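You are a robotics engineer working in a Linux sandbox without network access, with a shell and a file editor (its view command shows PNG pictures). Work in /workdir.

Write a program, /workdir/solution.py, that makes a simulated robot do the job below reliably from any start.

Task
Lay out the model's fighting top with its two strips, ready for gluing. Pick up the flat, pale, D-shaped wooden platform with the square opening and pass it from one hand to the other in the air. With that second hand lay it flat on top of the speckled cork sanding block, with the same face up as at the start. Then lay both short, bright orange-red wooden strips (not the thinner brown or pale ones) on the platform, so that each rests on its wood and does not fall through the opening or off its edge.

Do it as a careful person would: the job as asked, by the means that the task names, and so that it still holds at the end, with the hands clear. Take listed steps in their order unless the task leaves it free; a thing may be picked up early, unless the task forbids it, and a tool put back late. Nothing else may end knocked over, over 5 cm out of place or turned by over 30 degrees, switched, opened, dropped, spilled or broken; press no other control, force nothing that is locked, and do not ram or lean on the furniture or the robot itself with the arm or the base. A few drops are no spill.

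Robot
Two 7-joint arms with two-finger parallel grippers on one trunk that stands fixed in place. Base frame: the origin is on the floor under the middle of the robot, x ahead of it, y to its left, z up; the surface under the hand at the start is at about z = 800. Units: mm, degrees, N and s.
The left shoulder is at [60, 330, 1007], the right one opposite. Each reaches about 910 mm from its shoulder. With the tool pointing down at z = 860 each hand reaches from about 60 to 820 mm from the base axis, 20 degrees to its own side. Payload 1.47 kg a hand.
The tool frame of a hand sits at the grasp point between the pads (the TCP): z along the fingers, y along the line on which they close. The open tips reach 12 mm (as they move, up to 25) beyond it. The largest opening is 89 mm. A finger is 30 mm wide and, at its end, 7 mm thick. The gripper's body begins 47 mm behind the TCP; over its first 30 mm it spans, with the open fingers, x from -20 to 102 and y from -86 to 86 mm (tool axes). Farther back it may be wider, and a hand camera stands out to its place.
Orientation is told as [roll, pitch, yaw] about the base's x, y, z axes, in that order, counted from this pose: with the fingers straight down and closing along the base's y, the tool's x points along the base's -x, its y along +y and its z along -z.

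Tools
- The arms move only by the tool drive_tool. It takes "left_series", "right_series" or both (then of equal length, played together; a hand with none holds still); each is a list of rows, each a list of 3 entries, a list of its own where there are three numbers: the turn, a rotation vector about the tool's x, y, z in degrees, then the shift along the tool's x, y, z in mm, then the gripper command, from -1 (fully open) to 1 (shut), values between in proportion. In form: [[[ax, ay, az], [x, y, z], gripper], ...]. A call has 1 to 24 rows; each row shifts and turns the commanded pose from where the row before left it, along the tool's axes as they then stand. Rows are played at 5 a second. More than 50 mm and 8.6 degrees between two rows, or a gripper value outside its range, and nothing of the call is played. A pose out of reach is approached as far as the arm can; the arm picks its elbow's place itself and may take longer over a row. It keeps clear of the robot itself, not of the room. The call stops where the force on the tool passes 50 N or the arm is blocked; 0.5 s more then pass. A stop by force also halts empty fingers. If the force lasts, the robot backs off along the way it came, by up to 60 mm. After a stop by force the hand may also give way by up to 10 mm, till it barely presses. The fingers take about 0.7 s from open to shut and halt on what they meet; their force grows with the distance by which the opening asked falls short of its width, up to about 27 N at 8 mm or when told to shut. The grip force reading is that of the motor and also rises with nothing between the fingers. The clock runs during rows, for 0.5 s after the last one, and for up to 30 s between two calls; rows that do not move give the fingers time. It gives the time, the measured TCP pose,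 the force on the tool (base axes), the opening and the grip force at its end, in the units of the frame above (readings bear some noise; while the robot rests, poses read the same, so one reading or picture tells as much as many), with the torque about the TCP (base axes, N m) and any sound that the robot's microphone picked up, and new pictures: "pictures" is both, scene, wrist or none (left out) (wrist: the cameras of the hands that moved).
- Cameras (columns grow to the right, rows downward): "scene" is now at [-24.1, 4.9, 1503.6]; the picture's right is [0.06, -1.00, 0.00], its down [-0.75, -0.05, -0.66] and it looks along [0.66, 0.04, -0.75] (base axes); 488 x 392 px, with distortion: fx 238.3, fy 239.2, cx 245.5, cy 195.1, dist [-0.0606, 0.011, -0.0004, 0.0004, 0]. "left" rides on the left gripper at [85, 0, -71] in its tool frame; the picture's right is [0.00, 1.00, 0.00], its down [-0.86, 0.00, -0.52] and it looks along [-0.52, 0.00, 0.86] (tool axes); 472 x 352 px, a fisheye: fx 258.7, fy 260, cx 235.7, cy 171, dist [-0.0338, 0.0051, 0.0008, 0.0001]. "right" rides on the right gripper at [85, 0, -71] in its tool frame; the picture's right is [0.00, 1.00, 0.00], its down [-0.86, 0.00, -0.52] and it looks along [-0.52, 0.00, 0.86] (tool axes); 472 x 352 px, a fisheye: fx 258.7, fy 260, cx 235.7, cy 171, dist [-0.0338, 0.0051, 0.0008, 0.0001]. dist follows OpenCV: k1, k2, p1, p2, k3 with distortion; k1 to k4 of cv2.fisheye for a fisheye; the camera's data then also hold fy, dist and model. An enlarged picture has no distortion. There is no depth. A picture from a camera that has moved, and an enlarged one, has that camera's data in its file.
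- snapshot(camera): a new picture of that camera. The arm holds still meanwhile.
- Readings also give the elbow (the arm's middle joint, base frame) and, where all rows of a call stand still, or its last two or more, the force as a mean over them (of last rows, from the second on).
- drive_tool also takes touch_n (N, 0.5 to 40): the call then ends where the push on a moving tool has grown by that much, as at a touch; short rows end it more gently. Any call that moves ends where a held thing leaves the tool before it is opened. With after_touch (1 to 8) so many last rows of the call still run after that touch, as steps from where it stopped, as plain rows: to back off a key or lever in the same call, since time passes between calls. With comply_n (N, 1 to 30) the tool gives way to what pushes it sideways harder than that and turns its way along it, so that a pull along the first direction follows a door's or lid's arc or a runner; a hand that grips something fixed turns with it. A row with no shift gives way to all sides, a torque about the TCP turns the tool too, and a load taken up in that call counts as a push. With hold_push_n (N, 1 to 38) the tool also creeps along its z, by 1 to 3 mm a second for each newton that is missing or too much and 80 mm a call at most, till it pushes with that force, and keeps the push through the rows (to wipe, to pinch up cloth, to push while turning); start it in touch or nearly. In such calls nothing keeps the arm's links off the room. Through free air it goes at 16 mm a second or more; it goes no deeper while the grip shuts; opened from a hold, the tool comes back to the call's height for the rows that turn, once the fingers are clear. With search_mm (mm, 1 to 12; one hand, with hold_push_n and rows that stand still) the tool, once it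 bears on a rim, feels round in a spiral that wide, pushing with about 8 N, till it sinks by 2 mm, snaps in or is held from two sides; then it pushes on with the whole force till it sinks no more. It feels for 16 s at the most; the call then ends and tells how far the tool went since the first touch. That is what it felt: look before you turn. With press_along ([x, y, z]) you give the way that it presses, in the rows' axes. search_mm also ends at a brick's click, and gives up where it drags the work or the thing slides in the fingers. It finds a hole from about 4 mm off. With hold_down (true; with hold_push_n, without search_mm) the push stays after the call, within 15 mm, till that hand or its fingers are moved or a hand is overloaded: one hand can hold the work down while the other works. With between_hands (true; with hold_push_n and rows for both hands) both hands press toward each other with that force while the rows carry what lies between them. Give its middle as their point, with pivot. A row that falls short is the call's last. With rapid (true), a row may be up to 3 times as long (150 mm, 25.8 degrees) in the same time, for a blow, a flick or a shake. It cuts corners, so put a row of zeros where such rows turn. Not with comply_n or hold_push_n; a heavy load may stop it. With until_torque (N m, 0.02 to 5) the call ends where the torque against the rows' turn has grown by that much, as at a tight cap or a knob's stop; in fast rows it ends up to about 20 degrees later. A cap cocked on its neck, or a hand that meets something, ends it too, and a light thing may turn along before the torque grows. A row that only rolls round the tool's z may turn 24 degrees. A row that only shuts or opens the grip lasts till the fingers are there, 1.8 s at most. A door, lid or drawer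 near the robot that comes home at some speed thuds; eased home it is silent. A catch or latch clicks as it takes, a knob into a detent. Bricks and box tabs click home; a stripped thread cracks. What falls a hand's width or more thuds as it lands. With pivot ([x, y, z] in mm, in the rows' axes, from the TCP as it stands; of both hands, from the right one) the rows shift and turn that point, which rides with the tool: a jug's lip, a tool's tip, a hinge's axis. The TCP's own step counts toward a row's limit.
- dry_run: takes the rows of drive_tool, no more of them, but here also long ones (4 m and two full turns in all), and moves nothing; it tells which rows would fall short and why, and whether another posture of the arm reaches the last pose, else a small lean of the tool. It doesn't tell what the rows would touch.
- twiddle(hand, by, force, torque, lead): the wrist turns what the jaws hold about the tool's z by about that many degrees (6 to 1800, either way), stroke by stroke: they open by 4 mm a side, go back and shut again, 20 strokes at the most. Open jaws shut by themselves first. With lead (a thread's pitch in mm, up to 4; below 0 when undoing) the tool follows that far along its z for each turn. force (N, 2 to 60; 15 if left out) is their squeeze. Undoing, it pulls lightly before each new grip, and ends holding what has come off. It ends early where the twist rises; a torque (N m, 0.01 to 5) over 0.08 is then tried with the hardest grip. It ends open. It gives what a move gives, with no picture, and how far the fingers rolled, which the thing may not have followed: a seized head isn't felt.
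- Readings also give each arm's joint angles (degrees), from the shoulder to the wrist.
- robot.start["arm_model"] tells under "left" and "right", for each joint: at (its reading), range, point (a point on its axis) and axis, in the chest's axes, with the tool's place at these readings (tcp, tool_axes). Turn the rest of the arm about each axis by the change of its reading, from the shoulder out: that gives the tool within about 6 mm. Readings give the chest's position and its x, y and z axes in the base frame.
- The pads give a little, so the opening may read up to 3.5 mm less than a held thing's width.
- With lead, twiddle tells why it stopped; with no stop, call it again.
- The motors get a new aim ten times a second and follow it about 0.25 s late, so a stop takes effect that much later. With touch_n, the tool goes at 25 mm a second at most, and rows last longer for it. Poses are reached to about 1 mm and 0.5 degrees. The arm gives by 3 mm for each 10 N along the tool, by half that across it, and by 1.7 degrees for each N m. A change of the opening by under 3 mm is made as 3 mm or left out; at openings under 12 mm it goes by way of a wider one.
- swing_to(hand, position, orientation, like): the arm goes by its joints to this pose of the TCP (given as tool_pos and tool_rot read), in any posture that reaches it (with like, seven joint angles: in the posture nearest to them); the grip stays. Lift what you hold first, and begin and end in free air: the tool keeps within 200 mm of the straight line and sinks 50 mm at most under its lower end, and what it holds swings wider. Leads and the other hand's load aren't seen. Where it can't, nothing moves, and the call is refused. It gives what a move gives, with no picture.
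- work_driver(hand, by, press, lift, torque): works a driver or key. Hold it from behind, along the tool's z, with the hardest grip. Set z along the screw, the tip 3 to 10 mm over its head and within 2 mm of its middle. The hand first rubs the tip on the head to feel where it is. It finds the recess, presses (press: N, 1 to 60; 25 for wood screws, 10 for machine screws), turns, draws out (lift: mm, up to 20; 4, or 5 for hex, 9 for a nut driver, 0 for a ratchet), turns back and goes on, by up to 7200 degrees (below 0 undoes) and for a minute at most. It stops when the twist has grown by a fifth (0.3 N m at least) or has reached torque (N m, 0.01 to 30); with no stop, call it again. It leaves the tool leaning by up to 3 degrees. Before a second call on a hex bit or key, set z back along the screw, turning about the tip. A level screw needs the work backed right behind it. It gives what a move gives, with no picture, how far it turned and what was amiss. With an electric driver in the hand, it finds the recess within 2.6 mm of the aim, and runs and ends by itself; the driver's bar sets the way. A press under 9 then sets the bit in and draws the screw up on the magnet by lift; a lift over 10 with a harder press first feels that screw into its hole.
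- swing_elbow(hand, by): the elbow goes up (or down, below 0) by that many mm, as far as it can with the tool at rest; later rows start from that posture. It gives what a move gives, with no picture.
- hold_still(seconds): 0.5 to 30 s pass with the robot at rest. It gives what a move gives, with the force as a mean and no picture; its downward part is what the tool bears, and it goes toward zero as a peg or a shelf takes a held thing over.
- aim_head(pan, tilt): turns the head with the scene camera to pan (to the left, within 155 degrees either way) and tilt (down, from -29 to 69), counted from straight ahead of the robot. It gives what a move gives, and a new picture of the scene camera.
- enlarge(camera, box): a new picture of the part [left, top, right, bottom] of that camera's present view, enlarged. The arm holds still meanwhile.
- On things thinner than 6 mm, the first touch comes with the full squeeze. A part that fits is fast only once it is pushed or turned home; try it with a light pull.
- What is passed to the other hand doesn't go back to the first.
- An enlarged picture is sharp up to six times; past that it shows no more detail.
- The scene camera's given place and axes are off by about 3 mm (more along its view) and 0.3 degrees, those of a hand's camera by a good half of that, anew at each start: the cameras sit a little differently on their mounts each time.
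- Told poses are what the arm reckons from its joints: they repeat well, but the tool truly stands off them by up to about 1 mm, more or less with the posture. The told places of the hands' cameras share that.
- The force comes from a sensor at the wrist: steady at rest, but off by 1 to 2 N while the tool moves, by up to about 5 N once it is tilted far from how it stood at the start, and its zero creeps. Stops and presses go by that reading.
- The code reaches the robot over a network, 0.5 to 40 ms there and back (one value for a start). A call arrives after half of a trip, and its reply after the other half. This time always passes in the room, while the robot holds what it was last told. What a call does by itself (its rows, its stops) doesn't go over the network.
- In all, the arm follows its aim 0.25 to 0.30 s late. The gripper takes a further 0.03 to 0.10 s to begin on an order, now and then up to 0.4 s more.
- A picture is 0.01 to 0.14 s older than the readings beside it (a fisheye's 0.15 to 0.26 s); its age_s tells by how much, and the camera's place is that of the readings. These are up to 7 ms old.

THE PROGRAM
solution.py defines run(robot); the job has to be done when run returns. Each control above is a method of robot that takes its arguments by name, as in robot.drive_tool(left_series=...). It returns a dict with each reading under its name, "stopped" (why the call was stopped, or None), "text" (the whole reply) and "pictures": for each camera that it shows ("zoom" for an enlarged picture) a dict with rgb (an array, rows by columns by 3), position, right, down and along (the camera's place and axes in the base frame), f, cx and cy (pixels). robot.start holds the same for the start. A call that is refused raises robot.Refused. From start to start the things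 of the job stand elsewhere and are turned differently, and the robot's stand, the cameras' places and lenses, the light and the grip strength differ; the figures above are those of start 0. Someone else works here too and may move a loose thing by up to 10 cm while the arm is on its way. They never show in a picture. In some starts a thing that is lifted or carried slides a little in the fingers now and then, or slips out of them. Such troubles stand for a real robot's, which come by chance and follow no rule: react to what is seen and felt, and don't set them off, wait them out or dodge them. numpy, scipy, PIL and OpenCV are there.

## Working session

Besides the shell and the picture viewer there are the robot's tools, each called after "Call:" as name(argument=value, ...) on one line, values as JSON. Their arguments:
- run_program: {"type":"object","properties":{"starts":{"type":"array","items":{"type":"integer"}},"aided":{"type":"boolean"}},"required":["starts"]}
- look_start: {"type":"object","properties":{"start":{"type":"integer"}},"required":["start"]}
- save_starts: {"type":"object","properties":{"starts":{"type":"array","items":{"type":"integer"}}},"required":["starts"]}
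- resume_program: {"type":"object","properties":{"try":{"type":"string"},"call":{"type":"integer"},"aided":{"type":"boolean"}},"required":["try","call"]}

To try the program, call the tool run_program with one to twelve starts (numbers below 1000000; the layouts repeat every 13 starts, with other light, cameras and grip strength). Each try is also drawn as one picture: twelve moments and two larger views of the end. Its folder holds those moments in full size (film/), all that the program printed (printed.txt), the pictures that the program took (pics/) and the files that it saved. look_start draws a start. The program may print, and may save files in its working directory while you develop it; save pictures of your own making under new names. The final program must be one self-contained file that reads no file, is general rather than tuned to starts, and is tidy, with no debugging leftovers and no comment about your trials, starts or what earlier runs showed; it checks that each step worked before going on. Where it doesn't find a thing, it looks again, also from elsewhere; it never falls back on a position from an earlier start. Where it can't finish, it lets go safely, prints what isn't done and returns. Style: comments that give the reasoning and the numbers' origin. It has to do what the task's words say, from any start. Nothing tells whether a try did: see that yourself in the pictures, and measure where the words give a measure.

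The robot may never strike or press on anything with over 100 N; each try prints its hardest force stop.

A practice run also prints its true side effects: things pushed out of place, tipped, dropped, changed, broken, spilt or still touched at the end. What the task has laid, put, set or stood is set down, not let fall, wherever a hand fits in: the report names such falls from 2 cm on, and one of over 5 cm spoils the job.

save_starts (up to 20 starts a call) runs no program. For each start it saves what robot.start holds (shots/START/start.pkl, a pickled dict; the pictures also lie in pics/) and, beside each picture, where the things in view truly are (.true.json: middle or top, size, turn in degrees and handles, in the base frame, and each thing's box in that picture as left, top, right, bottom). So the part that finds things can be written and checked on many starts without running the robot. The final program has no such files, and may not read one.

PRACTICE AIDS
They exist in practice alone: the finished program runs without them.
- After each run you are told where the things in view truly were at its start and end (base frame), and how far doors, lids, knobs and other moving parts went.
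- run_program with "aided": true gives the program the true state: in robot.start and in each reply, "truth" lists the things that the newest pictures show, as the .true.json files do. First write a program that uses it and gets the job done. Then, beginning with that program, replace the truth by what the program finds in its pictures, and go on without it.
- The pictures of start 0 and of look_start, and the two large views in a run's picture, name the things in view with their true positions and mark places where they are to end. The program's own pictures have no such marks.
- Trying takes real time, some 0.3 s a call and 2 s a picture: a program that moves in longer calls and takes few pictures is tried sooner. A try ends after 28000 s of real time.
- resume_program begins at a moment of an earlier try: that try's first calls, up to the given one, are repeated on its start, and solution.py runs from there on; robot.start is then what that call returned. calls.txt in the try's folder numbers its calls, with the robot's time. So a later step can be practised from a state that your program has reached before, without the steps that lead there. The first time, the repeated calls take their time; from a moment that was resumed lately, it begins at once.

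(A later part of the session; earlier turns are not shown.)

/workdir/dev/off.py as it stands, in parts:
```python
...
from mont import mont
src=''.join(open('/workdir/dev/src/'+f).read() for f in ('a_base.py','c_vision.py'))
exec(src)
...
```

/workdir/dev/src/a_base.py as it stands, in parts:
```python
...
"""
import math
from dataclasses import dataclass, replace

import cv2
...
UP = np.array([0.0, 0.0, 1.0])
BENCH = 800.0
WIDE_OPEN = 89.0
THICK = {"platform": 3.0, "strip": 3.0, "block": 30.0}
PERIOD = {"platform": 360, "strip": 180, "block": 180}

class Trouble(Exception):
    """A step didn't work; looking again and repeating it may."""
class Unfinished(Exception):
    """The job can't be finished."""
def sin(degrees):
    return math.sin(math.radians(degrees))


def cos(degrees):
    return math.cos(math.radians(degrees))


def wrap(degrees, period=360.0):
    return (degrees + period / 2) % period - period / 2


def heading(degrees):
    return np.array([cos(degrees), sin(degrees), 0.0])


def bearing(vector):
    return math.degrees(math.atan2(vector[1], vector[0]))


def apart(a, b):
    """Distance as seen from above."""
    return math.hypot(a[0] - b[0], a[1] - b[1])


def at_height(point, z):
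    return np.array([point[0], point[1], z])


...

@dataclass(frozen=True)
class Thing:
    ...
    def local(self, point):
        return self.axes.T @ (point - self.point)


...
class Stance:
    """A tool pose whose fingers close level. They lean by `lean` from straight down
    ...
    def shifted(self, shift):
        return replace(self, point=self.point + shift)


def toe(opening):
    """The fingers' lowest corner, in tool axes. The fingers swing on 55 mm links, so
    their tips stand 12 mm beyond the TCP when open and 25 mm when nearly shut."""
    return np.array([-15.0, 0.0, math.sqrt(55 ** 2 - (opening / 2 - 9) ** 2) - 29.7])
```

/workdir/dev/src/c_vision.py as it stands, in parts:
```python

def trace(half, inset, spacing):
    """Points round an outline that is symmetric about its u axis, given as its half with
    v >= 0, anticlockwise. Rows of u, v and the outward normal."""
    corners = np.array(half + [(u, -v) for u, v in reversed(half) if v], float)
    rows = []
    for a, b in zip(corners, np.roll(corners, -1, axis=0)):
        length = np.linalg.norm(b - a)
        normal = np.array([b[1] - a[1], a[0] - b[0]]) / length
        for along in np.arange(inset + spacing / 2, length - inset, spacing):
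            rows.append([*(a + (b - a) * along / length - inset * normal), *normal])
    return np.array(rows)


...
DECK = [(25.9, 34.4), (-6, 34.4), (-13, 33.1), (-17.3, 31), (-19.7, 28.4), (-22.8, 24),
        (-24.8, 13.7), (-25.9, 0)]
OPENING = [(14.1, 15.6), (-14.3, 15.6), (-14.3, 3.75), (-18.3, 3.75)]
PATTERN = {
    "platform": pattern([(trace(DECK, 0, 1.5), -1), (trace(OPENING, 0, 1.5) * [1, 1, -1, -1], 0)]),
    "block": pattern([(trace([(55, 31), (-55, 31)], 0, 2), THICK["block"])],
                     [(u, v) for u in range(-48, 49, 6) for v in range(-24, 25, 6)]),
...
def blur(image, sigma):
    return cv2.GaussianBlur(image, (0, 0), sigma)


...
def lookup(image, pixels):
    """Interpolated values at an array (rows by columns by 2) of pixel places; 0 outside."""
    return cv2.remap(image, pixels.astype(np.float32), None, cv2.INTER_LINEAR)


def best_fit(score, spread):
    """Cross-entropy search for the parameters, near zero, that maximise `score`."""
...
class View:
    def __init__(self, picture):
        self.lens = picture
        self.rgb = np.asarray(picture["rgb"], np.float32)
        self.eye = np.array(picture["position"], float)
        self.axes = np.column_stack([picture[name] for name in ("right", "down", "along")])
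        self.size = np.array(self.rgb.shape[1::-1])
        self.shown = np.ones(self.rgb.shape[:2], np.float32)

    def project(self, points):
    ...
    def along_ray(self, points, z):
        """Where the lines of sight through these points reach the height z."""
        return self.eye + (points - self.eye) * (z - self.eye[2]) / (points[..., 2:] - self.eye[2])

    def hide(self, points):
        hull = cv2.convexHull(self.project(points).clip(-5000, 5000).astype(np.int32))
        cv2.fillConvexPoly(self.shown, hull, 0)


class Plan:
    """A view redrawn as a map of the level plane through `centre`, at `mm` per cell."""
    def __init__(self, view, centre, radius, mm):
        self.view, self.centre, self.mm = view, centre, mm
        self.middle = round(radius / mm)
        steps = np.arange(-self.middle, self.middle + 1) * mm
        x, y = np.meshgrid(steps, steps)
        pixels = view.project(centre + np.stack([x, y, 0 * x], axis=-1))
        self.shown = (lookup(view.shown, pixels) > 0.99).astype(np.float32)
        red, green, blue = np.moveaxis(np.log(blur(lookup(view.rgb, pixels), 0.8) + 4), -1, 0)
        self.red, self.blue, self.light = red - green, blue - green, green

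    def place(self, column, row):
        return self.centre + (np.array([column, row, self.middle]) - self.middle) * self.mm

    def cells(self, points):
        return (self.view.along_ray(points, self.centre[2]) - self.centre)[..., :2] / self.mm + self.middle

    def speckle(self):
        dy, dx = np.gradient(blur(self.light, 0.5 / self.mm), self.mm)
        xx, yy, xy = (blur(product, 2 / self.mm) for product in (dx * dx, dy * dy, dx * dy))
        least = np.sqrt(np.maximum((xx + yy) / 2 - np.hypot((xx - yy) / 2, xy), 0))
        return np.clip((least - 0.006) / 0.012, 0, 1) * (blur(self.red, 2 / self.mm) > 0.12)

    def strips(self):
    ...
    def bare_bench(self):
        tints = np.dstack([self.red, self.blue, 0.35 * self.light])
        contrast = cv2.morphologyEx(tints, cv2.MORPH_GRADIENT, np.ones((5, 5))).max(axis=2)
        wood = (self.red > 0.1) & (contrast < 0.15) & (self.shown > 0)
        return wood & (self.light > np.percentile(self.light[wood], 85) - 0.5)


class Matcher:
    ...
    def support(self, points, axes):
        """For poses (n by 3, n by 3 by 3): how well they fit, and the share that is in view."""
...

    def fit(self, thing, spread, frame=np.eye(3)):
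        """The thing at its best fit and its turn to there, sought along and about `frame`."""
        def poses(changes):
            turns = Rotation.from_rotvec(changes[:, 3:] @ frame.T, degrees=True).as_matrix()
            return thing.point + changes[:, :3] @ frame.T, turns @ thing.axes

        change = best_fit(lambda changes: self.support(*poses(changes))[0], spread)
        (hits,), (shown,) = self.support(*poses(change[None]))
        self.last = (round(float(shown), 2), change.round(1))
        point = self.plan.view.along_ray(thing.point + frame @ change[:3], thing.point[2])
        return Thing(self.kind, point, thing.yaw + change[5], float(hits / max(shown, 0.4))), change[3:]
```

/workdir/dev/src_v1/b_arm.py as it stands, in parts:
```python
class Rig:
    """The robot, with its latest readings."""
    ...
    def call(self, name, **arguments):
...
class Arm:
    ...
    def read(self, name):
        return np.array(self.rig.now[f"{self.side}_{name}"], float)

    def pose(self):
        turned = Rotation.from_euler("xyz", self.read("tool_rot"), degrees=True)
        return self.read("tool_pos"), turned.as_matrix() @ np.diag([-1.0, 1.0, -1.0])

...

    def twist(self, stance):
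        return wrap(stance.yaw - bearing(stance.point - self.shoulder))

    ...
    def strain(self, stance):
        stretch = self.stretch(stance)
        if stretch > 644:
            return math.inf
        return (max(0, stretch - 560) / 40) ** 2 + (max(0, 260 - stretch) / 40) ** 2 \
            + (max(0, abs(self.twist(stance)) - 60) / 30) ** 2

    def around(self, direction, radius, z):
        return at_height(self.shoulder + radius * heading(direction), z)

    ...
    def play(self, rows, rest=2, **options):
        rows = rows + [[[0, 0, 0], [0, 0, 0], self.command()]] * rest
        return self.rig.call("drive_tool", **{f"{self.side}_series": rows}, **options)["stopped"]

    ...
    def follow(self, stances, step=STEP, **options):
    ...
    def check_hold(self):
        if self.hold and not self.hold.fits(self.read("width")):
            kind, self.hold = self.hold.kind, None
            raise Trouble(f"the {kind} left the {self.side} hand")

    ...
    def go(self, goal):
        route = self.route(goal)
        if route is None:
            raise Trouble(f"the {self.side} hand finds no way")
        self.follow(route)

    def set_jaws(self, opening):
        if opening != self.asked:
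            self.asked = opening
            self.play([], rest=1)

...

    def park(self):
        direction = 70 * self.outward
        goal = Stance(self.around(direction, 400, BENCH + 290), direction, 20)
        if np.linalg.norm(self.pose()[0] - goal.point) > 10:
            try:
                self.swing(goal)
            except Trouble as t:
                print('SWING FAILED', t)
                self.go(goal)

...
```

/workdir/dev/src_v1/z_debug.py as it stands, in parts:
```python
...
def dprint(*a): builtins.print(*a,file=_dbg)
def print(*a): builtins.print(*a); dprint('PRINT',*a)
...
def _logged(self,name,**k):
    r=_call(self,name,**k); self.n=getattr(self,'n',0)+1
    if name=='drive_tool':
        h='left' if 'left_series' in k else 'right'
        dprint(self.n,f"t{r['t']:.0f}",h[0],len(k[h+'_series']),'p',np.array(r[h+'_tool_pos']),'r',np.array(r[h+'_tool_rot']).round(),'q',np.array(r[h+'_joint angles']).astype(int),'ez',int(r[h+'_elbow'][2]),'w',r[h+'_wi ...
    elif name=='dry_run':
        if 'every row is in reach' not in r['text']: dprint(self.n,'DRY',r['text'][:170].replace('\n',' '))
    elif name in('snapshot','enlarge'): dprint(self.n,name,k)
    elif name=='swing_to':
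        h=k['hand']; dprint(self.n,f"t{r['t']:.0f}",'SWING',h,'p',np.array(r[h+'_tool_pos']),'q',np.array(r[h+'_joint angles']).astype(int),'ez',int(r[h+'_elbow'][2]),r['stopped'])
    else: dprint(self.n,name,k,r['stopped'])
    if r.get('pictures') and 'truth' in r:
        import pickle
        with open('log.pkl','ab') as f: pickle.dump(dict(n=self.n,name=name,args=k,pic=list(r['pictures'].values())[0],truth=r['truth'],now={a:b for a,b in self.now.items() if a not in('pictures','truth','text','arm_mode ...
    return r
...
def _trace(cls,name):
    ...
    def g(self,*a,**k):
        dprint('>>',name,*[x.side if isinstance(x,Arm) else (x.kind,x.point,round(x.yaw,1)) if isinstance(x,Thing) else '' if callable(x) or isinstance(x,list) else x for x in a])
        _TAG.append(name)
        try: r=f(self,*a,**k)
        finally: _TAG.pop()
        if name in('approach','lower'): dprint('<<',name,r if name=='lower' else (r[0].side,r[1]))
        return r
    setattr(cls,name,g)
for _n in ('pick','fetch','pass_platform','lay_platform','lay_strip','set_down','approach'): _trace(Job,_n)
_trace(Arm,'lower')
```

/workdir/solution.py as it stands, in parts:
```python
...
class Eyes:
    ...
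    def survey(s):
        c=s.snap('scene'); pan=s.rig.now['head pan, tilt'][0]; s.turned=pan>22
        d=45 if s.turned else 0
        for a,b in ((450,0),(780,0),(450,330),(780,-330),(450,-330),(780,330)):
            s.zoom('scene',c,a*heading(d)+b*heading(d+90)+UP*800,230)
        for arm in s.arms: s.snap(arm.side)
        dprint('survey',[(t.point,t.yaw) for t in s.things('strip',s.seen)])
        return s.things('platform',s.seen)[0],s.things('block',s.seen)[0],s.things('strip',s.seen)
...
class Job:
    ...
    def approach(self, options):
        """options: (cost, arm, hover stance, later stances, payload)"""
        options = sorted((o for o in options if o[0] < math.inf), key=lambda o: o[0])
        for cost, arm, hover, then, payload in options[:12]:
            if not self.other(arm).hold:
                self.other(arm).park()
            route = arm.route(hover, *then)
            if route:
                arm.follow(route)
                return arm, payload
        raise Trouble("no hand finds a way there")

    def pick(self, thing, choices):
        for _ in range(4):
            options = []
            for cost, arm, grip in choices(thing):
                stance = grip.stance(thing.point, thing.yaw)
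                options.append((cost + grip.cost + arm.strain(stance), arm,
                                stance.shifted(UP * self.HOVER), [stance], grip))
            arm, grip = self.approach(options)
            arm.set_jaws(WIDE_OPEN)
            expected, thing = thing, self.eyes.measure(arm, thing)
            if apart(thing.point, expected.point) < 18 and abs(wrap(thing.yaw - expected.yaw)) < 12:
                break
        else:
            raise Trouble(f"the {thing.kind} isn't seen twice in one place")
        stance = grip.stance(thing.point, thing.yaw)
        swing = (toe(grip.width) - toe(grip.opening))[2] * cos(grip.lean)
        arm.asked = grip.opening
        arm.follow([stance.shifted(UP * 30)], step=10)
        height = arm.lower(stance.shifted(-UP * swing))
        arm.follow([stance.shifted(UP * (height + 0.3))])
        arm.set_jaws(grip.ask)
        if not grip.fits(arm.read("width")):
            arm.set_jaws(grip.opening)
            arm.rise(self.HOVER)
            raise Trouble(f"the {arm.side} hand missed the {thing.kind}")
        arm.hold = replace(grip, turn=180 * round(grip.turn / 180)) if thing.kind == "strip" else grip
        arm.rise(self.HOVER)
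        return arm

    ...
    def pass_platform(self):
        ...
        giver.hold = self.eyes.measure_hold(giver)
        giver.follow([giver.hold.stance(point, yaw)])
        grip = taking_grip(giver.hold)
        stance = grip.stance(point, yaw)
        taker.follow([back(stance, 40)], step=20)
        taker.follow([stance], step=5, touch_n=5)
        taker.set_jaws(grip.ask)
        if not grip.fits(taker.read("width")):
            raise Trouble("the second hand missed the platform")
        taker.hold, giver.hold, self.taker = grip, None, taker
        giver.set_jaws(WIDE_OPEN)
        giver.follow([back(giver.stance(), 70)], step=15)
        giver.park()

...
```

```bash
cd /workdir/dev/src; python3 - <<'E'
s=open('a_base.py').read()
s=s.replace("import math\nfrom dataclasses import dataclass, replace\n","import itertools\nimport math\nfrom dataclasses import dataclass, replace\n")
s=s.replace("@dataclass(frozen=True)","@dataclass(frozen=True, eq=False)")
s=s.replace('''THICK = {"platform": 3.0, "strip": 3.0, "block": 30.0}
''','''THIN = 3.0
SIZE = {"platform": (56.6, 73.7, THIN), "block": (110.0, 62.0, 30.0), "strip": (54.0, 5.0, THIN)}
COUNT = {"platform": 1, "block": 1, "strip": 2}
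''').replace('PERIOD = {"platform": 360, "strip": 180, "block": 180}','PERIOD = {"platform": 360, "block": 180, "strip": 180}')
s=s.replace('''@dataclass(frozen=True, eq=False)
class Thing:''','''def corners(xs, ys, zs):
    return np.array(list(itertools.product(xs, ys, zs)), float)


@dataclass(frozen=True, eq=False)
class Thing:''')
s=s.replace('''        return self.axes.T @ (point - self.point)
''','''        return (point - self.point) @ self.axes

    def margin(self, point):
        """How far a point lies inside the thing's bounding rectangle, seen from above."""
        return (np.array(SIZE[self.kind][:2]) / 2 - abs(self.local(point)[..., :2])).min(axis=-1)

    def hull(self, slack):
        u, v = np.array(SIZE[self.kind][:2]) / 2 + slack
        outline = corners((-u, u), (-v, v), (0,))
        if self.kind == "platform":
            outline = corners((u, -8), (-v, v), (0,)).tolist() + corners((-u,), (-18, 18), (0,)).tolist() \\
                + corners((8 - u,), (4 - v, v - 4), (0,)).tolist()
        top = self.point + outline @ self.axes.T
        return np.vstack([top + UP, top - UP * SIZE[self.kind][2]])
''')
open('a_base.py','w').write(s)

s=open('c_vision.py').read()
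s=s.replace('THICK["block"]','SIZE["block"][2]')
s=s.replace('''def trace(half, inset, spacing):''','''def trace(half, spacing):''').replace("np.arange(inset + spacing / 2, length - inset, spacing)","np.arange(spacing / 2, length, spacing)").replace(" - inset * normal","")
s=s.replace("trace(DECK, 0, 1.5)","trace(DECK, 1.5)").replace("trace(OPENING, 0, 1.5)","trace(OPENING, 1.5)").replace("(-55, 31)], 0, 2)","(-55, 31)], 2)")
s=s.replace('''        self.shown = np.ones(self.rgb.shape[:2], np.float32)
''','')
s=s.replace('''
    def hide(self, points):
        hull = cv2.convexHull(self.project(points).clip(-5000, 5000).astype(np.int32))
        cv2.fillConvexPoly(self.shown, hull, 0)
''','''
    def shows(self, points):
        pixels = self.project(points)
        return ((pixels > 2) & (pixels < self.size - 3)).all(axis=-1)
''')
s=s.replace('''        pixels = view.project(centre + np.stack([x, y, 0 * x], axis=-1))
        self.shown = (lookup(view.shown, pixels) > 0.99).astype(np.float32)
        red, green, blue = np.moveaxis(np.log(blur(lookup(view.rgb, pixels), 0.8) + 4), -1, 0)
''','''        points = centre + np.stack([x, y, 0 * x], axis=-1)
        self.shown = view.shows(points).astype(np.float32)
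        colours = blur(lookup(view.rgb, view.project(points)), 0.8)
        red, green, blue = np.moveaxis(np.log(colours + 4), -1, 0)
''')
s=s.replace('''    def speckle(self):''','''    def hide(self, points):
        cv2.fillConvexPoly(self.shown, cv2.convexHull(self.cells(points).round().astype(np.int32)), 0)

    def speckle(self):''')
s=s.replace("wood = (self.red > 0.1) & (contrast < 0.15) & (self.shown > 0)\n        return wood & (self.light > np.percentile(self.light[wood], 85) - 0.5)",
"wood = (self.red > 0.1) & (contrast < 0.15) & (self.shown > 0)\n        return wood & (self.light > np.percentile(self.light * wood, 95) - 0.5)")
i=s.index("    def fit(self")
s=s[:i]+'''    def fit(self, thing, spread, yaw=0.0, pivot=None):
        """The thing at its best fit, and its pitch there. `spread` tells how far to seek along
        and about axes that head toward `yaw` and pass through `pivot`."""
        frame = Thing(self.kind, thing.point if pivot is None else pivot, yaw)

        def poses(changes):
            turns = Rotation.from_rotvec(changes[:, 3:] @ frame.axes.T, degrees=True).as_matrix()
            pivots = frame.point + changes[:, :3] @ frame.axes.T
            return pivots + turns @ (thing.point - frame.point), turns @ thing.axes

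        change = best_fit(lambda changes: self.support(*poses(changes))[0], spread)
        points, axes = poses(change[None])
        (hits,), (shown,) = self.support(points, axes)
        self.last = (round(float(shown), 2), change.round(1))
        pivot = frame.point + frame.axes @ change[:3]
        point = points[0] - pivot + self.plan.view.along_ray(pivot, frame.point[2])
        return Thing(self.kind, point, thing.yaw + change[5], float(hits / max(shown, 0.33))), change[4]
'''
open('c_vision.py','w').write(s)

s=open('b_arm.py').read()
s=s.replace('''        if self.hold and not self.hold.fits(self.read("width")):''','''        if self.hold and self.read("width") < self.asked + 1.5:''')
s=s.replace('''    def twist(self, stance):''','''    def load(self):
        """Where the held thing is, going by the grip."""
        stance = self.stance()
        return Thing(self.hold.kind, stance.point + stance.axes @ self.hold.offset,
                     stance.yaw - self.hold.turn)

    def parts(self):
        """Corner points of the fingers and of the gripper's body, as its camera sees them."""
        (point, axes), opening = self.pose(), float(self.read("width"))
        parts = [corners((-17, 17), side * (opening / 2 + np.array([-1, 11])), (-45, toe(opening)[2] + 2))
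                 for side in (1, -1)] + [corners((-20, 45), (-86, 86), (-47,))]
        return [point + part @ axes.T for part in parts]

    def twist(self, stance):''')
i=s.index("    def park(self):")
s=s[:i]+'''    def park(self, direction=70):
        direction *= self.outward
        goal = Stance(self.around(direction, 400, BENCH + 290), direction, 20)
        if np.linalg.norm(self.pose()[0] - goal.point) > 10:
            try:
                self.swing(goal)
            except Trouble:
                self.go(goal)

    def lower(self, goal, margin=6.0):
        """Down toward `goal` till something bears. Returns how far above `goal` that was."""
        self.play(self.rows(self.poses([goal.shifted(UP * margin)], 5, self.TURN)), touch_n=5)
        height = margin
        for _ in range(4):
            poses = self.poses([goal.shifted(-UP * margin)], 1.2, self.TURN)
            stopped = self.play(self.rows(poses[:24]), rest=0, touch_n=2)
            self.play([])
            self.check_hold()
            before, height = height, self.pose()[0][2] - goal.point[2]
            if height < 1.5 or stopped and abs(before - height) < 0.5:
                break
        return height

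    def rise(self, by):
        self.follow([self.stance().shifted(UP * by)], step=20)

    def draw_back(self, by):
        self.follow([self.stance().behind(by)], step=15)
'''
open('b_arm.py','w').write(s)
s=open('a_base.py').read()
s=s.replace('''        return replace(self, point=self.point + shift)
''','''        return replace(self, point=self.point + shift)

    def behind(self, by):
        return self.shifted(-by * self.axes[:, 2])
''')
open('a_base.py','w').write(s)
E
cat > c_eyes.py <<'E'


class Eyes:
    """Finds the things of the job and remembers where those lie that no hand holds."""

    TILE = 230.0
    RADIUS = {"platform": 80.0, "block": 105.0, "strip": 65.0}
    TOP = {"platform": BENCH + 4.5, "block": BENCH + 30, "strip": BENCH + 4.5}
    LIKELY, SURE = 0.55, 0.65

    def __init__(self, rig, arms):
        self.rig, self.arms = rig, arms
        self.pan, self.tilt = rig.now["head pan, tilt"]
        self.known = []
        self.hint = at_height(650 * heading(self.pan), BENCH)
        self.bench = None

    def all(self, kind):
        return [thing for thing in self.known if thing.kind == kind]

    def missing(self, kind):
        held = sum(arm.hold is not None and arm.hold.kind == kind for arm in self.arms)
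        return len(self.all(kind)) + held < COUNT[kind]

    def snapshot(self, camera):
        return View(self.rig.call("snapshot", camera=camera)["pictures"][camera])

    def enlarge(self, camera, whole, point, radius):
        ring = whole.project(point + radius * np.array([heading(a) for a in range(0, 360, 30)]))
        low, high = (np.clip(edge, 0, whole.size) for edge in (ring.min(axis=0), ring.max(axis=0)))
        if (high - low).min() < 20 or (high - low > 0.8 * whole.size).any():
            return whole
        box = [int(edge) for edge in (*low, *high)]
        return View(self.rig.call("enlarge", camera=camera, box=box)["pictures"]["zoom"])

    def plan(self, camera, view, centre, radius, mm):
        plan = Plan(view, centre, radius, mm)
        for arm in self.arms:
            if arm.side == camera:
                for part in arm.parts():
                    plan.hide(part)
        return plan

    def sightings(self, camera, view, kind, centre, radius):
        """Whatever looks like a thing of this kind with its top at the height of `centre`."""
        plan = self.plan(camera, view, centre, radius, max(radius / 190, 1.0 if kind == "block" else 0))
        loads = [arm.load() for arm in self.arms if arm.hold and arm.side == camera]
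        for thing in loads + (self.all("platform") if kind == "block" else []):
            plan.hide(thing.hull(2))
        if kind == "strip":
            return plan.strips()
        matcher = Matcher(kind, plan)
        spread = [1.5, 1.5, 0.02 * (view.eye - centre)[2], 0, 0, 3] if kind == "platform" \
            else [6, 6, 0, 0, 0, 4]
        return [matcher.fit(guess, spread)[0] for guess in matcher.search()]

    def confirm(self, camera, view, thing):
        """The thing as a close view shows it, or None if it isn't there."""
        best, seen = -math.inf, None
        for other in self.sightings(camera, view, thing.kind, thing.point, self.RADIUS[thing.kind]):
            turn = wrap(other.yaw - thing.yaw, PERIOD[thing.kind])
            distance = apart(other.point, thing.point)
            merit = other.score - distance / 200 - abs(turn) / 900
            if distance < 35 and (thing.kind == "strip" or other.score > self.SURE) and merit > best:
                best, seen = merit, replace(other, yaw=thing.yaw + turn)
        return seen

    def measure(self, arm, thing, *beside):
        """Look at a known thing, and those beside it, with the camera of a hand that is near."""
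        view = self.enlarge(arm.side, self.snapshot(arm.side), thing.point, self.RADIUS[thing.kind])
        seen = [self.confirm(arm.side, view, each) for each in (thing, *beside)]
        self.known = [each for each in self.known if each not in (thing, *beside)]
        for each, found in zip((thing, *beside), seen):
            if not found:
                self.known = [other for other in self.known if apart(other.point, each.point) > 70]
                self.hint = at_height(each.point, BENCH)
                raise Trouble(f"the {each.kind} isn't where it was")
        self.known += seen
        if abs(seen[0].yaw - thing.yaw) > 15:
            raise Trouble(f"the {thing.kind} has turned")
        return seen[0]

    def measure_hold(self, arm):
        """The grip as it is now: the thing may have slid along the pads or tipped between them."""
        grip, stance, load = arm.hold, arm.stance(), arm.load()
        view = self.enlarge(arm.side, self.snapshot(arm.side), load.point, 55)
        plan = self.plan(arm.side, view, load.point, 60, 0.5)
        pitch = 0.0
        if grip.kind == "strip":
            seen = next((strip for strip in plan.strips() if load.margin(strip.point) > -3), load)
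        else:
            pivot = at_height(stance.point + stance.axes @ toe(grip.width), load.point[2])
            matcher = Matcher("platform", plan)
            seen, pitch = matcher.fit(load, [4, 2, 3, 0, 5, 0], stance.yaw, pivot)
            dprint('   hold fit', seen.score, matcher.last)
            if seen.score < self.SURE:
                raise Trouble(f"the platform sits askew in the {arm.side} hand")
        offset = (seen.point - stance.point) @ stance.axes * [1, 0, 1]
        return replace(grip, offset=offset, lean=stance.lean + pitch)

    def lookouts(self):
        """The cameras to search with, each named once it stands in a new place."""
        free = [arm for arm in self.arms if not arm.hold]
        yield "scene"
        yield from (arm.side for arm in free)
        for turn in (40, -40):
            self.rig.call("aim_head", pan=self.pan + turn, tilt=self.tilt)
            yield "scene"
        self.rig.call("aim_head", pan=self.pan, tilt=self.tilt)
        for arm in free:
            for direction in (25, -15):
                arm.park(direction)
                yield arm.side
            arm.park()

    def tiles(self, whole):
        """Overlapping patches of the bench in view and in reach, the likeliest first."""
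        steps = np.arange(-4, 5) * 320.0
        frame = Thing("block", self.hint, self.pan)
        centres = [centre for centre in frame.point + corners(steps, steps, (0,)) @ frame.axes.T
                   if min(apart(centre, arm.shoulder) for arm in self.arms) < 950
                   and whole.shows(centre + corners((-80, 80), (-80, 80), (0,))).any()]
        return sorted(centres, key=lambda centre: apart(centre, self.hint))

    def settled(self, thing, view):
        """A sighting assumes the bench's height; its line of sight may end on something higher."""
        for base in self.all("platform") + self.all("block"):
            point = view.along_ray(thing.point, base.point[2] + THIN)
            if thing.kind not in (base.kind, "block") and base.margin(point) > 0:
                return replace(thing, point=point)
        return thing

    def search(self, enough):
        """Look for all that is missing till `enough()`. Returns whether that came true."""
        if self.rig.now["head pan, tilt"][0] != self.pan and abs(self.rig.now["head pan, tilt"][0] - self.pan) > 5:
            self.rig.call("aim_head", pan=self.pan, tilt=self.tilt)
        for count, camera in enumerate(self.lookouts()):
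            whole = self.snapshot(camera)
            if count == 0 and not any(arm.hold for arm in self.arms):
                self.bench = Plan(whole, at_height(500 * heading(self.pan), BENCH), 600, 3)
            for centre in self.tiles(whole):
                self.search_tile(camera, whole, centre)
                if enough():
                    return True
        return False

    def search_tile(self, camera, whole, centre):
        view, new = self.enlarge(camera, whole, centre, self.TILE), []
        for kind in filter(self.missing, COUNT):
            for guess in self.sightings(camera, view, kind, at_height(centre, self.TOP[kind]), self.TILE):
                fresh = all(apart(whole.along_ray(guess.point, other.point[2]), other.point) > 25
                            for other in self.all(kind))
                if fresh and self.missing(kind) and guess.score > self.LIKELY:
                    close = self.enlarge(camera, whole, guess.point, self.RADIUS[kind])
                    seen = self.confirm(camera, close, guess)
                    if seen:
                        new.append(seen)
                        self.known.append(seen)
        for thing in new:
            self.known[self.known.index(thing)] = self.settled(thing, whole)

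    def free_spots(self):
        """Places on the bare bench with 75 mm of it all round."""
        clearance = cv2.distanceTransform(self.bench.bare_bench().astype(np.uint8), cv2.DIST_L2, 5)
        rows, columns = np.nonzero(clearance[::10, ::10] * self.bench.mm > 75)
        spots = [self.bench.place(10 * column, 10 * row) for row, column in zip(rows, columns)]
        return [spot for spot in spots if all(thing.margin(spot) < -75 for thing in self.known)]
E
cat > d_job.py <<'E'


@dataclass(frozen=True, eq=False)
class Grip:
    kind: str
    purpose: str
    turn: float
    lean: float
    offset: np.ndarray
    width: float
    opening: float
    ask: float
    cost: float = 0.0

    def stance(self, point, yaw):
        stance = Stance(point, yaw + self.turn, self.lean)
        return stance.shifted(-stance.axes @ self.offset)

    def fits(self, reading):
        return abs(reading - self.width) < 3


def make_grip(kind, purpose, turn, lean, ahead, width, opening, ask, depth=0.0, cost=0.0):
    offset = toe(width) + [ahead, 0, THIN + depth] @ Stance(np.zeros(3), 0, lean).axes
    return Grip(kind, purpose, turn, lean, offset, width, opening, ask, cost)


def patch_middle(lean):
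    return min(15.0, (cos(lean) ** 2 - sin(lean) ** 2) / max(sin(lean) * cos(lean), 1e-3))


PASSING_GRIPS = [make_grip("platform", "pass", 0, 58, 7.0, 73.7, 84, 69),
                 make_grip("platform", "pass", 180, 58, 23.5, 73.7, 84, 69, cost=0.5)]
CARRYING_GRIPS = [make_grip("platform", "carry", turn, lean, patch_middle(lean) - 5 * cos(turn),
                            73.7, 84, 69, cost=lean / 30)
                  for lean in (20, 32, 45, 55) for turn in (0, 180)] \
    + [make_grip("platform", "carry", turn, lean, patch_middle(lean), 56.6, 66, 52, cost=1 + lean / 30)
       for lean in (20, 32, 45, 55) for turn in (90, -90)]
STRIP_GRIPS = [make_grip("strip", "carry", turn, lean, patch_middle(lean), 5, 20, 0, cost=lean / 25)
               for lean in (0, 15, 30, 45) for turn in (0, 180)]
RAKES = [make_grip("strip", "rake", turn, lean, -14, 16, 16, 16, cost=9)
         for lean in (30, 38, 45) for turn in (90, -90)]


def taking_grip(given):
    giver_ahead = (Stance(np.zeros(3), 0, given.lean).axes @ (given.offset - toe(given.width)))[0]
    least, most = (26.0, 30.0) if given.turn == 0 else (9.5, 15.0)
    ahead = max(least, 32.5 - giver_ahead)
    if ahead > most:
        raise Trouble("the first hand leaves no room on the platform")
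    return make_grip("platform", "carry", 180 - given.turn, 60, ahead, 73.7, 85, 69, depth=7)


class Job:
    HOVER = 55.0
    PASS_HEIGHT = BENCH + 75
    SEAT = 23.5
    UNDERSIDE = np.vstack([corners((-15,), (-50, 0, 50), (-30, -10)), corners((-20,), (-86, 0, 86), (-47, -77)),
                           corners((-45,), (0,), (-130, -170))])

    def __init__(self, robot):
        self.rig = Rig(robot)
        self.arms = [Arm(self.rig, side) for side in ("left", "right")]
        self.eyes = Eyes(self.rig, self.arms)
        self.taker = None
        self.passed = self.laid = False

    def other(self, arm):
        return self.arms[arm is self.arms[0]]

    def holder(self):
        return next((arm for arm in self.arms if arm.hold), None)

    def find(self, kind, wanted=lambda thing: True):
        def found():
            return [thing for thing in self.eyes.all(kind) if wanted(thing)]

        if not found():
            for arm in self.arms:
                if not arm.hold:
                    arm.park()
            if self.holder():
                self.stand_aside(self.holder())
            if not self.eyes.search(found):
                raise Unfinished(f"the {kind} is nowhere to be seen")
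        return max(found(), key=lambda thing: thing.point[2])

    def approach(self, options):
        """options: (cost, arm, hover stance, later stances, payload)"""
        options = sorted((option for option in options if option[0] < math.inf), key=lambda option: option[0])
        for _, arm, hover, then, payload in options[:12]:
            if not self.other(arm).hold:
                self.other(arm).park()
            route = arm.route(hover, *then)
            if route:
                arm.follow(route)
                return arm, payload
        raise Trouble("no hand finds a way")

    def crowding(self, stance, grip):
        """A penalty where the hand would bear on the block."""
        tips = corners((-15, 15), (-grip.opening / 2 - 7, grip.opening / 2 + 7), (toe(grip.opening)[2],))
        points = stance.point + np.vstack([tips, self.UNDERSIDE]) @ stance.axes.T
        return sum(20 * ((block.margin(points) > -8) & (points[:, 2] < block.point[2] + 4)).any()
                   for block in self.eyes.all("block") if block.margin(stance.point) < -5)

    def reach_for(self, thing, choices):
        options = []
        for cost, arm, grip in choices:
            stance = grip.stance(thing.point, thing.yaw)
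            cost += grip.cost + arm.strain(stance) + self.crowding(stance, grip)
            options.append((cost, arm, stance.shifted(UP * self.HOVER), [stance], grip))
        arm, grip = self.approach(options)
        arm.set_jaws(WIDE_OPEN)
        thing = self.eyes.measure(arm, thing)
        stance = grip.stance(thing.point, thing.yaw)
        swing = (toe(grip.width) - toe(grip.opening))[2] * cos(grip.lean)
        arm.asked = grip.opening
        arm.follow([stance.shifted(UP * 30)], step=10)
        height = arm.lower(stance.shifted(-UP * swing))
        if height > 8:
            raise Trouble(f"something is in the way of the {arm.side} hand")
        arm.follow([stance.shifted(UP * (max(height, -3.5) + 0.3))])
        return arm, grip, thing

    def take(self, arm, grip, thing):
        arm.set_jaws(grip.ask)
        if not grip.fits(arm.read("width")):
            arm.set_jaws(grip.opening)
            raise Trouble(f"the {arm.side} hand missed the {thing.kind}")
        arm.hold = grip
        self.eyes.known.remove(thing)
        arm.rise(self.HOVER)

    def rake(self, arm, grip, strip):
        way = -heading(arm.stance().yaw)
        for pull in range(30, 130, 10):
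            if min(arm.strain(plain.stance(strip.point + way * pull, strip.yaw)) for plain in STRIP_GRIPS) < 2:
                break
        arm.follow([arm.stance().shifted(UP * 0.3 + way * (pull + 9))], step=4, touch_n=10)
        self.eyes.known[self.eyes.known.index(strip)] = replace(strip, point=strip.point + way * pull)
        arm.follow([arm.stance().shifted(UP * self.HOVER - way * 25)], step=15)

    def set_down(self, arm, point, yaw, base=None):
        grip = arm.hold
        stance = grip.stance(point, yaw)
        arm.follow([stance.shifted(UP * 25)], step=15)
        height = arm.lower(stance, margin=9)
        if not -7 < height < 12:
            raise Trouble(f"the {grip.kind} doesn't come to rest where it should")
        if base and apart(self.eyes.measure(arm, base).point, base.point) > 8:
            raise Trouble(f"the {base.kind} has moved")
        arm.hold = None
        self.eyes.known.append(Thing(grip.kind, point, yaw))
        arm.set_jaws(grip.width + 10)
        arm.rise(self.HOVER)
        arm.set_jaws(WIDE_OPEN)

    def put_aside(self, arm):
        """Set the held thing down on the bare bench, where it is easy to take up again."""
        grips = PASSING_GRIPS if arm.hold.kind == "platform" else STRIP_GRIPS
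        options, here = [], arm.stance()
        for spot in self.eyes.free_spots():
            point = spot + UP * THIN
            for twist in range(-90, 91, 30):
                yaw = bearing(point - arm.shoulder) + twist - arm.hold.turn
                stance = arm.hold.stance(point, yaw)
                again = min(grip.cost + arm.strain(grip.stance(point, yaw)) for grip in grips)
                cost = arm.strain(stance) + 2 * again + self.crowding(stance, arm.hold) \
                    + apart(point, here.point) / 100 + abs(wrap(stance.yaw - here.yaw)) / 90
                options.append((cost, arm, stance.shifted(UP * self.HOVER), [stance], (point, yaw)))
        self.set_down(arm, *self.approach(options)[1])

    def stand_aside(self, arm):
        """Take a loaded hand out of the head's view, keeping it over the bench."""
        options = []
        for spot in self.eyes.free_spots():
            stance = Stance(at_height(spot, arm.TRAVEL), bearing(spot - arm.shoulder), arm.hold.lean)
            options.append((arm.strain(stance) - arm.outward * bearing(spot) / 10, arm, stance, [], None))
        self.approach(options)

    def layings(self, arm, grip, block):
        """Ways to lay the platform on the block: cost, stance and turn against the block."""
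        for turn in range(0, 360, 45):
            stance = grip.stance(block.point + UP * THIN, block.yaw + turn)
            across = abs(wrap(stance.yaw - block.yaw, 180))
            yield arm.strain(stance) + (0 if across < 1 else 6 if across > 89 else 9), stance, turn

    def pass_platform(self):
        block = self.find("block")
        if not self.holder():
            choices = []
            for arm in self.arms:
                if arm is not self.taker:
                    lay = min(way[0] for way in self.layings(self.other(arm), taking_grip(PASSING_GRIPS[0]), block))
                    choices += [(lay, arm, grip) for grip in PASSING_GRIPS]
                    choices += [(lay + 12, arm, grip) for grip in CARRYING_GRIPS]
            self.take(*self.reach_for(self.find("platform"), choices))
        giver = self.holder()
        if giver.hold.purpose != "pass":
            return self.put_aside(giver)
        taker, grip = self.other(giver), taking_grip(giver.hold)
        options, here = [], giver.load().point
        for spot in self.eyes.free_spots():
            point = at_height(spot, self.PASS_HEIGHT)
            for across in range(-30, 31, 15):
                yaw = -90 * giver.outward + across - giver.hold.turn
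                stance = giver.hold.stance(point, yaw)
                cost = giver.strain(stance) + taker.strain(grip.stance(point, yaw)) \
                    + (apart(point, here) + apart(point, block.point)) / 150
                options.append((cost, giver, stance, [], (point, yaw)))
        _, (point, yaw) = self.approach(options)
        taker.asked = grip.opening
        taker.go(grip.stance(point, yaw).behind(70))
        giver.hold = self.eyes.measure_hold(giver)
        grip = taking_grip(giver.hold)
        giver.follow([giver.hold.stance(point, yaw)])
        stance = grip.stance(point, yaw)
        taker.follow([stance.behind(40)], step=20)
        taker.follow([stance], step=5, touch_n=5)
        taker.set_jaws(grip.ask)
        if not grip.fits(taker.read("width")):
            taker.set_jaws(grip.opening)
            raise Trouble("the second hand missed the platform")
        taker.hold, giver.hold, self.taker = grip, None, taker
        giver.set_jaws(WIDE_OPEN)
        giver.draw_back(70)
        taker.check_hold()
        self.passed = True

    def lay_platform(self):
        arm, block = self.taker, self.find("block")
        if not arm.hold:
            choices = [(min(way[0] for way in self.layings(arm, grip, block)), arm, grip)
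                       for grip in CARRYING_GRIPS]
            self.take(*self.reach_for(self.find("platform"), choices))
        options = []
        for cost, stance, turn in self.layings(arm, arm.hold, block):
            hover = stance.shifted(UP * 40 - 65 * heading(stance.yaw))
            options.append((cost + arm.strain(hover), arm, hover, [stance.shifted(UP * 25), stance], turn))
        _, turn = self.approach(options)
        arm.hold = self.eyes.measure_hold(arm)
        block = self.eyes.measure(arm, block)
        self.set_down(arm, block.point + UP * THIN, block.yaw + turn, block)
        self.laid = True
        self.eyes.measure(arm, self.find("platform"))

    def seat(self, platform, side):
        return platform.point + platform.axes @ [1.5, side * self.SEAT, THIN]

    def side_of(self, strip, platform):
        """The side of the opening on which a strip lies securely, or 0."""
        u, v, _ = platform.local(strip.point)
        secure = abs(u) < 14 and 18 < abs(v) < 32 and abs(wrap(strip.yaw - platform.yaw, 180)) < 25
        return int(np.sign(v)) if secure else 0

    def lay_strip(self, platform, side):
        if not self.holder():
            strip = self.find("strip", lambda strip: not self.side_of(strip, platform))
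            choices = [(min(arm.strain(grip.stance(self.seat(platform, side), platform.yaw + turn))
                            for turn in (0, 180)), arm, grip)
                       for arm in self.arms for grip in STRIP_GRIPS]
            choices += [(0, arm, rake) for arm in self.arms for rake in RAKES
                        if abs(arm.twist(rake.stance(strip.point, strip.yaw))) < 60]
            arm, grip, strip = self.reach_for(strip, choices)
            if grip.purpose == "rake":
                return self.rake(arm, grip, strip)
            self.take(arm, grip, strip)
        arm, options = self.holder(), []
        for turn in (0, 180):
            stance = arm.hold.stance(self.seat(platform, side), platform.yaw + turn)
            hover = stance.shifted(UP * 45 - 30 * heading(stance.yaw))
            cost = arm.strain(stance) + abs(arm.twist(stance) - arm.twist(arm.stance())) / 180
            options.append((cost, arm, hover, [stance.shifted(UP * 25), stance], turn))
        _, turn = self.approach(options)
        arm.hold = self.eyes.measure_hold(arm)
        platform = self.eyes.measure(arm, platform)
        self.set_down(arm, self.seat(platform, side), platform.yaw + turn, platform)
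        platform = self.find("platform")
        self.eyes.measure(arm, platform, *(strip for strip in self.eyes.all("strip")
                                           if platform.margin(strip.point) > 0))

    def step(self):
        """Do the next thing that is due. Returns what that was, or None if nothing is left."""
        if not self.passed:
            self.due = "passing the platform, laying it and laying the strips"
            self.pass_platform()
            return True
        if self.laid:
            block, platform = self.find("block"), self.find("platform")
            self.laid = platform.point[2] > block.point[2] and block.margin(platform.point) > 12
        if not self.laid:
            self.due = "laying the platform and the strips"
            if self.holder() and self.holder().hold.kind == "strip":
                self.put_aside(self.holder())
            self.lay_platform()
            return True
        free = {1, -1} - {self.side_of(strip, platform) for strip in self.eyes.all("strip")}
        if free:
            self.due = f"laying {len(free)} of the strips"
            self.lay_strip(platform, max(free))
        return bool(free)

    def back_off(self):
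        for arm in self.arms:
            arm.check_hold()
        for arm in self.arms:
            if not arm.hold and arm.pose()[0][2] < arm.TRAVEL + 10:
                arm.draw_back(60)
            if not arm.hold:
                arm.asked = WIDE_OPEN
                arm.park()
        for arm in self.arms:
            if arm.hold and arm.pose()[0][2] < arm.TRAVEL - 20:
                arm.rise(arm.TRAVEL - arm.pose()[0][2])

    def do(self):
        in_a_row = 0
        for _ in range(30):
            try:
                if in_a_row:
                    self.back_off()
                    if in_a_row % 2 == 0 and self.holder():
                        self.put_aside(self.holder())
                if not self.step():
                    return
                in_a_row = 0
            except Trouble as trouble:
                print(f"Trying again: {trouble}.")
                in_a_row += 1
                if in_a_row > 8:
                    break
        raise Unfinished("repeated tries didn't help")

    def leave(self):
        """Let go of what is held, on the bench, and take both hands away."""
        for _ in range(3):
            try:
                self.back_off()
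                if self.holder():
                    self.put_aside(self.holder())
                    self.back_off()
                return
            except Trouble as trouble:
                print(f"While clearing the hands: {trouble}.")


def run(robot):
    job = Job(robot)
    try:
        job.do()
        print("Done: the platform lies on the block with both strips on it.")
    except Unfinished as reason:
        print(f"Not done: {job.due}; {reason}.")
    job.leave()
E
python3 - <<'E'
s=open('z_debug.py').read()
s=s.replace("for _n in ('pick','fetch','pass_platform','lay_platform','lay_strip','set_down','approach'): _trace(Job,_n)","""for _n in ('reach_for','take','rake','put_aside','stand_aside','pass_platform','lay_platform','lay_strip','set_down','approach','back_off'): _trace(Job,_n)
for _n in ('measure','measure_hold','search','search_tile'): _trace(Eyes,_n)
_NAMES={'platform':'fighting top','block':'sanding block','strip':'notched trestletree'}
def _err(rig,t):
    T=[x for x in rig.now.get('truth',[]) if x['name']==_NAMES[t.kind]]
    if not T: return ''
    x=min(T,key=lambda x:apart(x['centre'],t.point)); d=t.point-np.array(x['centre'])-UP*x['size'][2]/2
    return f"err {d} {wrap(t.yaw-x['yaw'],PERIOD[t.kind]):.1f} tilt {x.get('tilt')}"
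_sight=Eyes.sightings
def _sightings(self,camera,view,kind,centre,radius):
    r=_sight(self,camera,view,kind,centre,radius)
    for t in r:
        if t.score>0.5 or radius<200: dprint('   SIGHT',camera,kind,int(radius),t.point,f'{t.yaw:.1f} s{t.score:.2f}',_err(self.rig,t))
    return r
Eyes.sightings=_sightings
_mh=Eyes.measure_hold
def _measure_hold(self,arm):
    dprint('   HOLD before',arm.hold.offset,round(arm.hold.lean,1),_err(self.rig,arm.load()))
    g=_mh(self,arm); old=arm.hold; arm.hold=g
    dprint('   HOLD after',g.offset,round(g.lean,1),_err(self.rig,arm.load())); arm.hold=old
    return g
Eyes.measure_hold=_measure_hold
_strips=Plan.strips
def _pstrips(self):
    r=_strips(self)
    for b in getattr(self,'blobs',[]):
        if b[1]>35 and b[2]<14: dprint('      blob',b[0],f'{b[1]:.1f} x {b[2]:.1f} red {b[3]:.2f} light {b[4]:.1f}')
    return r
Plan.strips=_pstrips""")
s=s.replace("'' if callable(x) or isinstance(x,list) else x for x in a]","'' if callable(x) or isinstance(x,(list,View)) else (x.purpose,x.turn,x.lean) if isinstance(x,Grip) else x for x in a]")
s=s.replace("(r[0].side,r[1])","(r[0].side,(r[1].purpose,r[1].turn,r[1].lean) if isinstance(r[1],Grip) else r[1])")
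s=s.replace("tag=_TAG[-1]","tag='/'.join(_TAG[1:]),hold={a.side:(a.hold.kind,a.hold.turn,a.hold.lean,a.hold.offset) for a in _ARMS if a.hold}")
s+='''_ARMS=[]
_ai=Arm.__init__
def _arm_init(self,*a): _ai(self,*a); _ARMS.append(self)
Arm.__init__=_arm_init
'''
open('z_debug.py','w').write(s)
E
cat > /workdir/dev/build.sh <<'E'
cd /workdir/dev/src; cat a_base.py b_arm.py c_vision.py c_eyes.py d_job.py $1 > /workdir/solution.py; python3 -m py_compile /workdir/solution.py && wc -l /workdir/solution.py
E
sh /workdir/dev/build.sh z_debug.py; cd /tmp && python3 -c "exec(open('/workdir/solution.py').read())"
```

```text
1110 /workdir/solution.py
```

Call:
run_program(starts=[0,3,5], aided=true)

```text
start 0: the program ran to its end; ended at 190 s after 141 calls; force stops 0; side effects: none; picture: runs/017_start0/film.png
truly, at the start (base frame, mm): fighting top middle [822.0, 140.0, 805.0], turned 86.0 degrees; sanding block middle [507.0, 55.0, 815.0], turned 39.0 degrees; notched trestletree middle [732.0, -151.0, 805.0], turned -131.0 degrees; notched trestletree middle [413.0, 328.0, 802.0], turned 162.0 degrees; pin vice middle [721.0, 241.0, 810.0], turned -22.0 degrees
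truly, at the end (base frame, mm): fighting top middle [502.0, 52.0, 832.0], turned -142.0 degrees; sanding block middle [507.0, 55.0, 815.0], turned 39.0 degrees; notched trestletree middle [515.0, 32.0, 835.0], turned -142.0 degrees; notched trestletree middle [486.0, 69.0, 835.0], turned -142.0 degrees
truly, parts that move: drill switch turns from -12 (shut) to 12 (open) degrees: -12 at the start, -12 to -12 on the way, -12 at the end; drill chuck turns from 0 (shut) to 360 (open) degrees: 0 at the start, 0 to 0 on the way, 0 at the end; drill quill slides from 0 (shut) to 30 (open) mm: -0 at the start, -0 to -0 on the way, -0 at the end
Done: the platform lies on the block with both strips on it.

start 3: the program ran to its end; ended at 317 s after 297 calls; force stops 0; side effects: none; picture: runs/017_start3/film.png
truly, at the start (base frame, mm): fighting top middle [781.0, 97.0, 805.0], turned -86.0 degrees; sanding block middle [438.0, -43.0, 815.0], turned -119.0 degrees; notched trestletree middle [775.0, -166.0, 805.0], turned 65.0 degrees; notched trestletree middle [423.0, 227.0, 802.0], turned -100.0 degrees; pin vice middle [721.0, 191.0, 810.0], turned -22.0 degrees
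truly, at the end (base frame, mm): fighting top middle [440.0, -42.0, 832.0], turned -119.0 degrees; sanding block middle [438.0, -43.0, 815.0], turned -118.0 degrees; notched trestletree middle [421.0, -33.0, 835.0], turned 61.0 degrees; notched trestletree middle [461.0, -56.0, 835.0], turned -119.0 degrees
truly, parts that move: serving crank turns from 0 (shut) to 360 (open) degrees: -0 at the start, -0 to -0 on the way, -0 at the end; serving lay shaft turns from 0 (shut) to 360 (open) degrees: -0 at the start, -0 to -0 on the way, -0 at the end; serving bobbin slides from 0 (shut) to 130 (open) mm: 0 at the start, 0 to 0 on the way, 0 at the end; drill feed lever turns from 0 (shut) to 60 (open) degrees: -0 at the start, -0 to -0 on the way, -0 at the end; drill switch turns from -12 (shut) to 12 (open) degrees: -12 at the start, -12 to -12 on the way, -12 at the end; drill chuck turns from 0 (shut) to 360 (open) degrees: 0 at the start, 0 to 0 on the way, 0 at the end; drill quill slides from 0 (shut) to 30 (open) mm: -0 at the start, -0 to -0 on the way, -0 at the end
Trying again: the block isn't where it was.
Trying again: the block isn't where it was.
Trying again: the platform doesn't come to rest where it should.
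Trying again: the right hand didn't arrive (out of reach).
Trying again: the right hand missed the strip.
Trying again: the strip isn't where it was.
Done: the platform lies on the block with both strips on it.

start 5: the program ran to its end; ended at 300 s after 277 calls; force stops 0; side effects: none; picture: runs/017_start5/film.png
truly, at the start (base frame, mm): fighting top middle [781.0, 97.0, 805.0], turned -86.0 degrees; sanding block middle [464.0, -134.0, 815.0], turned -180.0 degrees; notched trestletree middle [921.0, -221.0, 805.0], turned 24.0 degrees; notched trestletree middle [456.0, -28.0, 802.0], turned -78.0 degrees; vice knob middle [696.0, 840.0, 830.0], turned to 0.0 degrees (shut 0.0, open 2160.0); vice jaw middle [763.0, 840.0, 844.0], slid to 0.0 (shut 0.0, open 18.0); cotton rag middle [740.0, -398.0, 801.0], its own corners [[664.0, -344.0, 801.0], [665.0, -346.0, 803.0], [815.0, -348.0, 802.0], [814.0, -347.0, 801.0]], 52% lying open
truly, at the end (base frame, mm): fighting top middle [463.0, -123.0, 832.0], turned 180.0 degrees; sanding block middle [464.0, -127.0, 815.0], turned -180.0 degrees; notched trestletree middle [462.0, -98.0, 835.0], turned 0.0 degrees; notched trestletree middle [460.0, -148.0, 835.0], turned 0.0 degrees
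truly, parts that move: vice knob turns from 0 (shut) to 2160 (open) degrees: 0 at the start, 0 to 0 on the way, 0 at the end; vice jaw slides from 0 (shut) to 18 (open) mm: 0 at the start, 0 to 0 on the way, 0 at the end; serving bobbin slides from 0 (shut) to 130 (open) mm: 0 at the start, 0 to 0 on the way, 0 at the end; serving lay shaft turns from 0 (shut) to 360 (open) degrees: -0 at the start, -0 to -0 on the way, -0 at the end; serving crank turns from 0 (shut) to 360 (open) degrees: -0 at the start, -0 to -0 on the way, -0 at the end; drill switch turns from -12 (shut) to 12 (open) degrees: -12 at the start, -12 to -12 on the way, -12 at the end; drill feed lever turns from 0 (shut) to 60 (open) degrees: -0 at the start, -0 to -0 on the way, -0 at the end; drill chuck turns from 0 (shut) to 360 (open) degrees: 0 at the start, 0 to 0 on the way, 0 at the end
Trying again: the block isn't where it was.
Trying again: the block isn't where it was.
Trying again: the right hand missed the platform.
Trying again: the platform isn't where it was.
Trying again: the platform sits askew in the right hand.
Done: the platform lies on the block with both strips on it.
```

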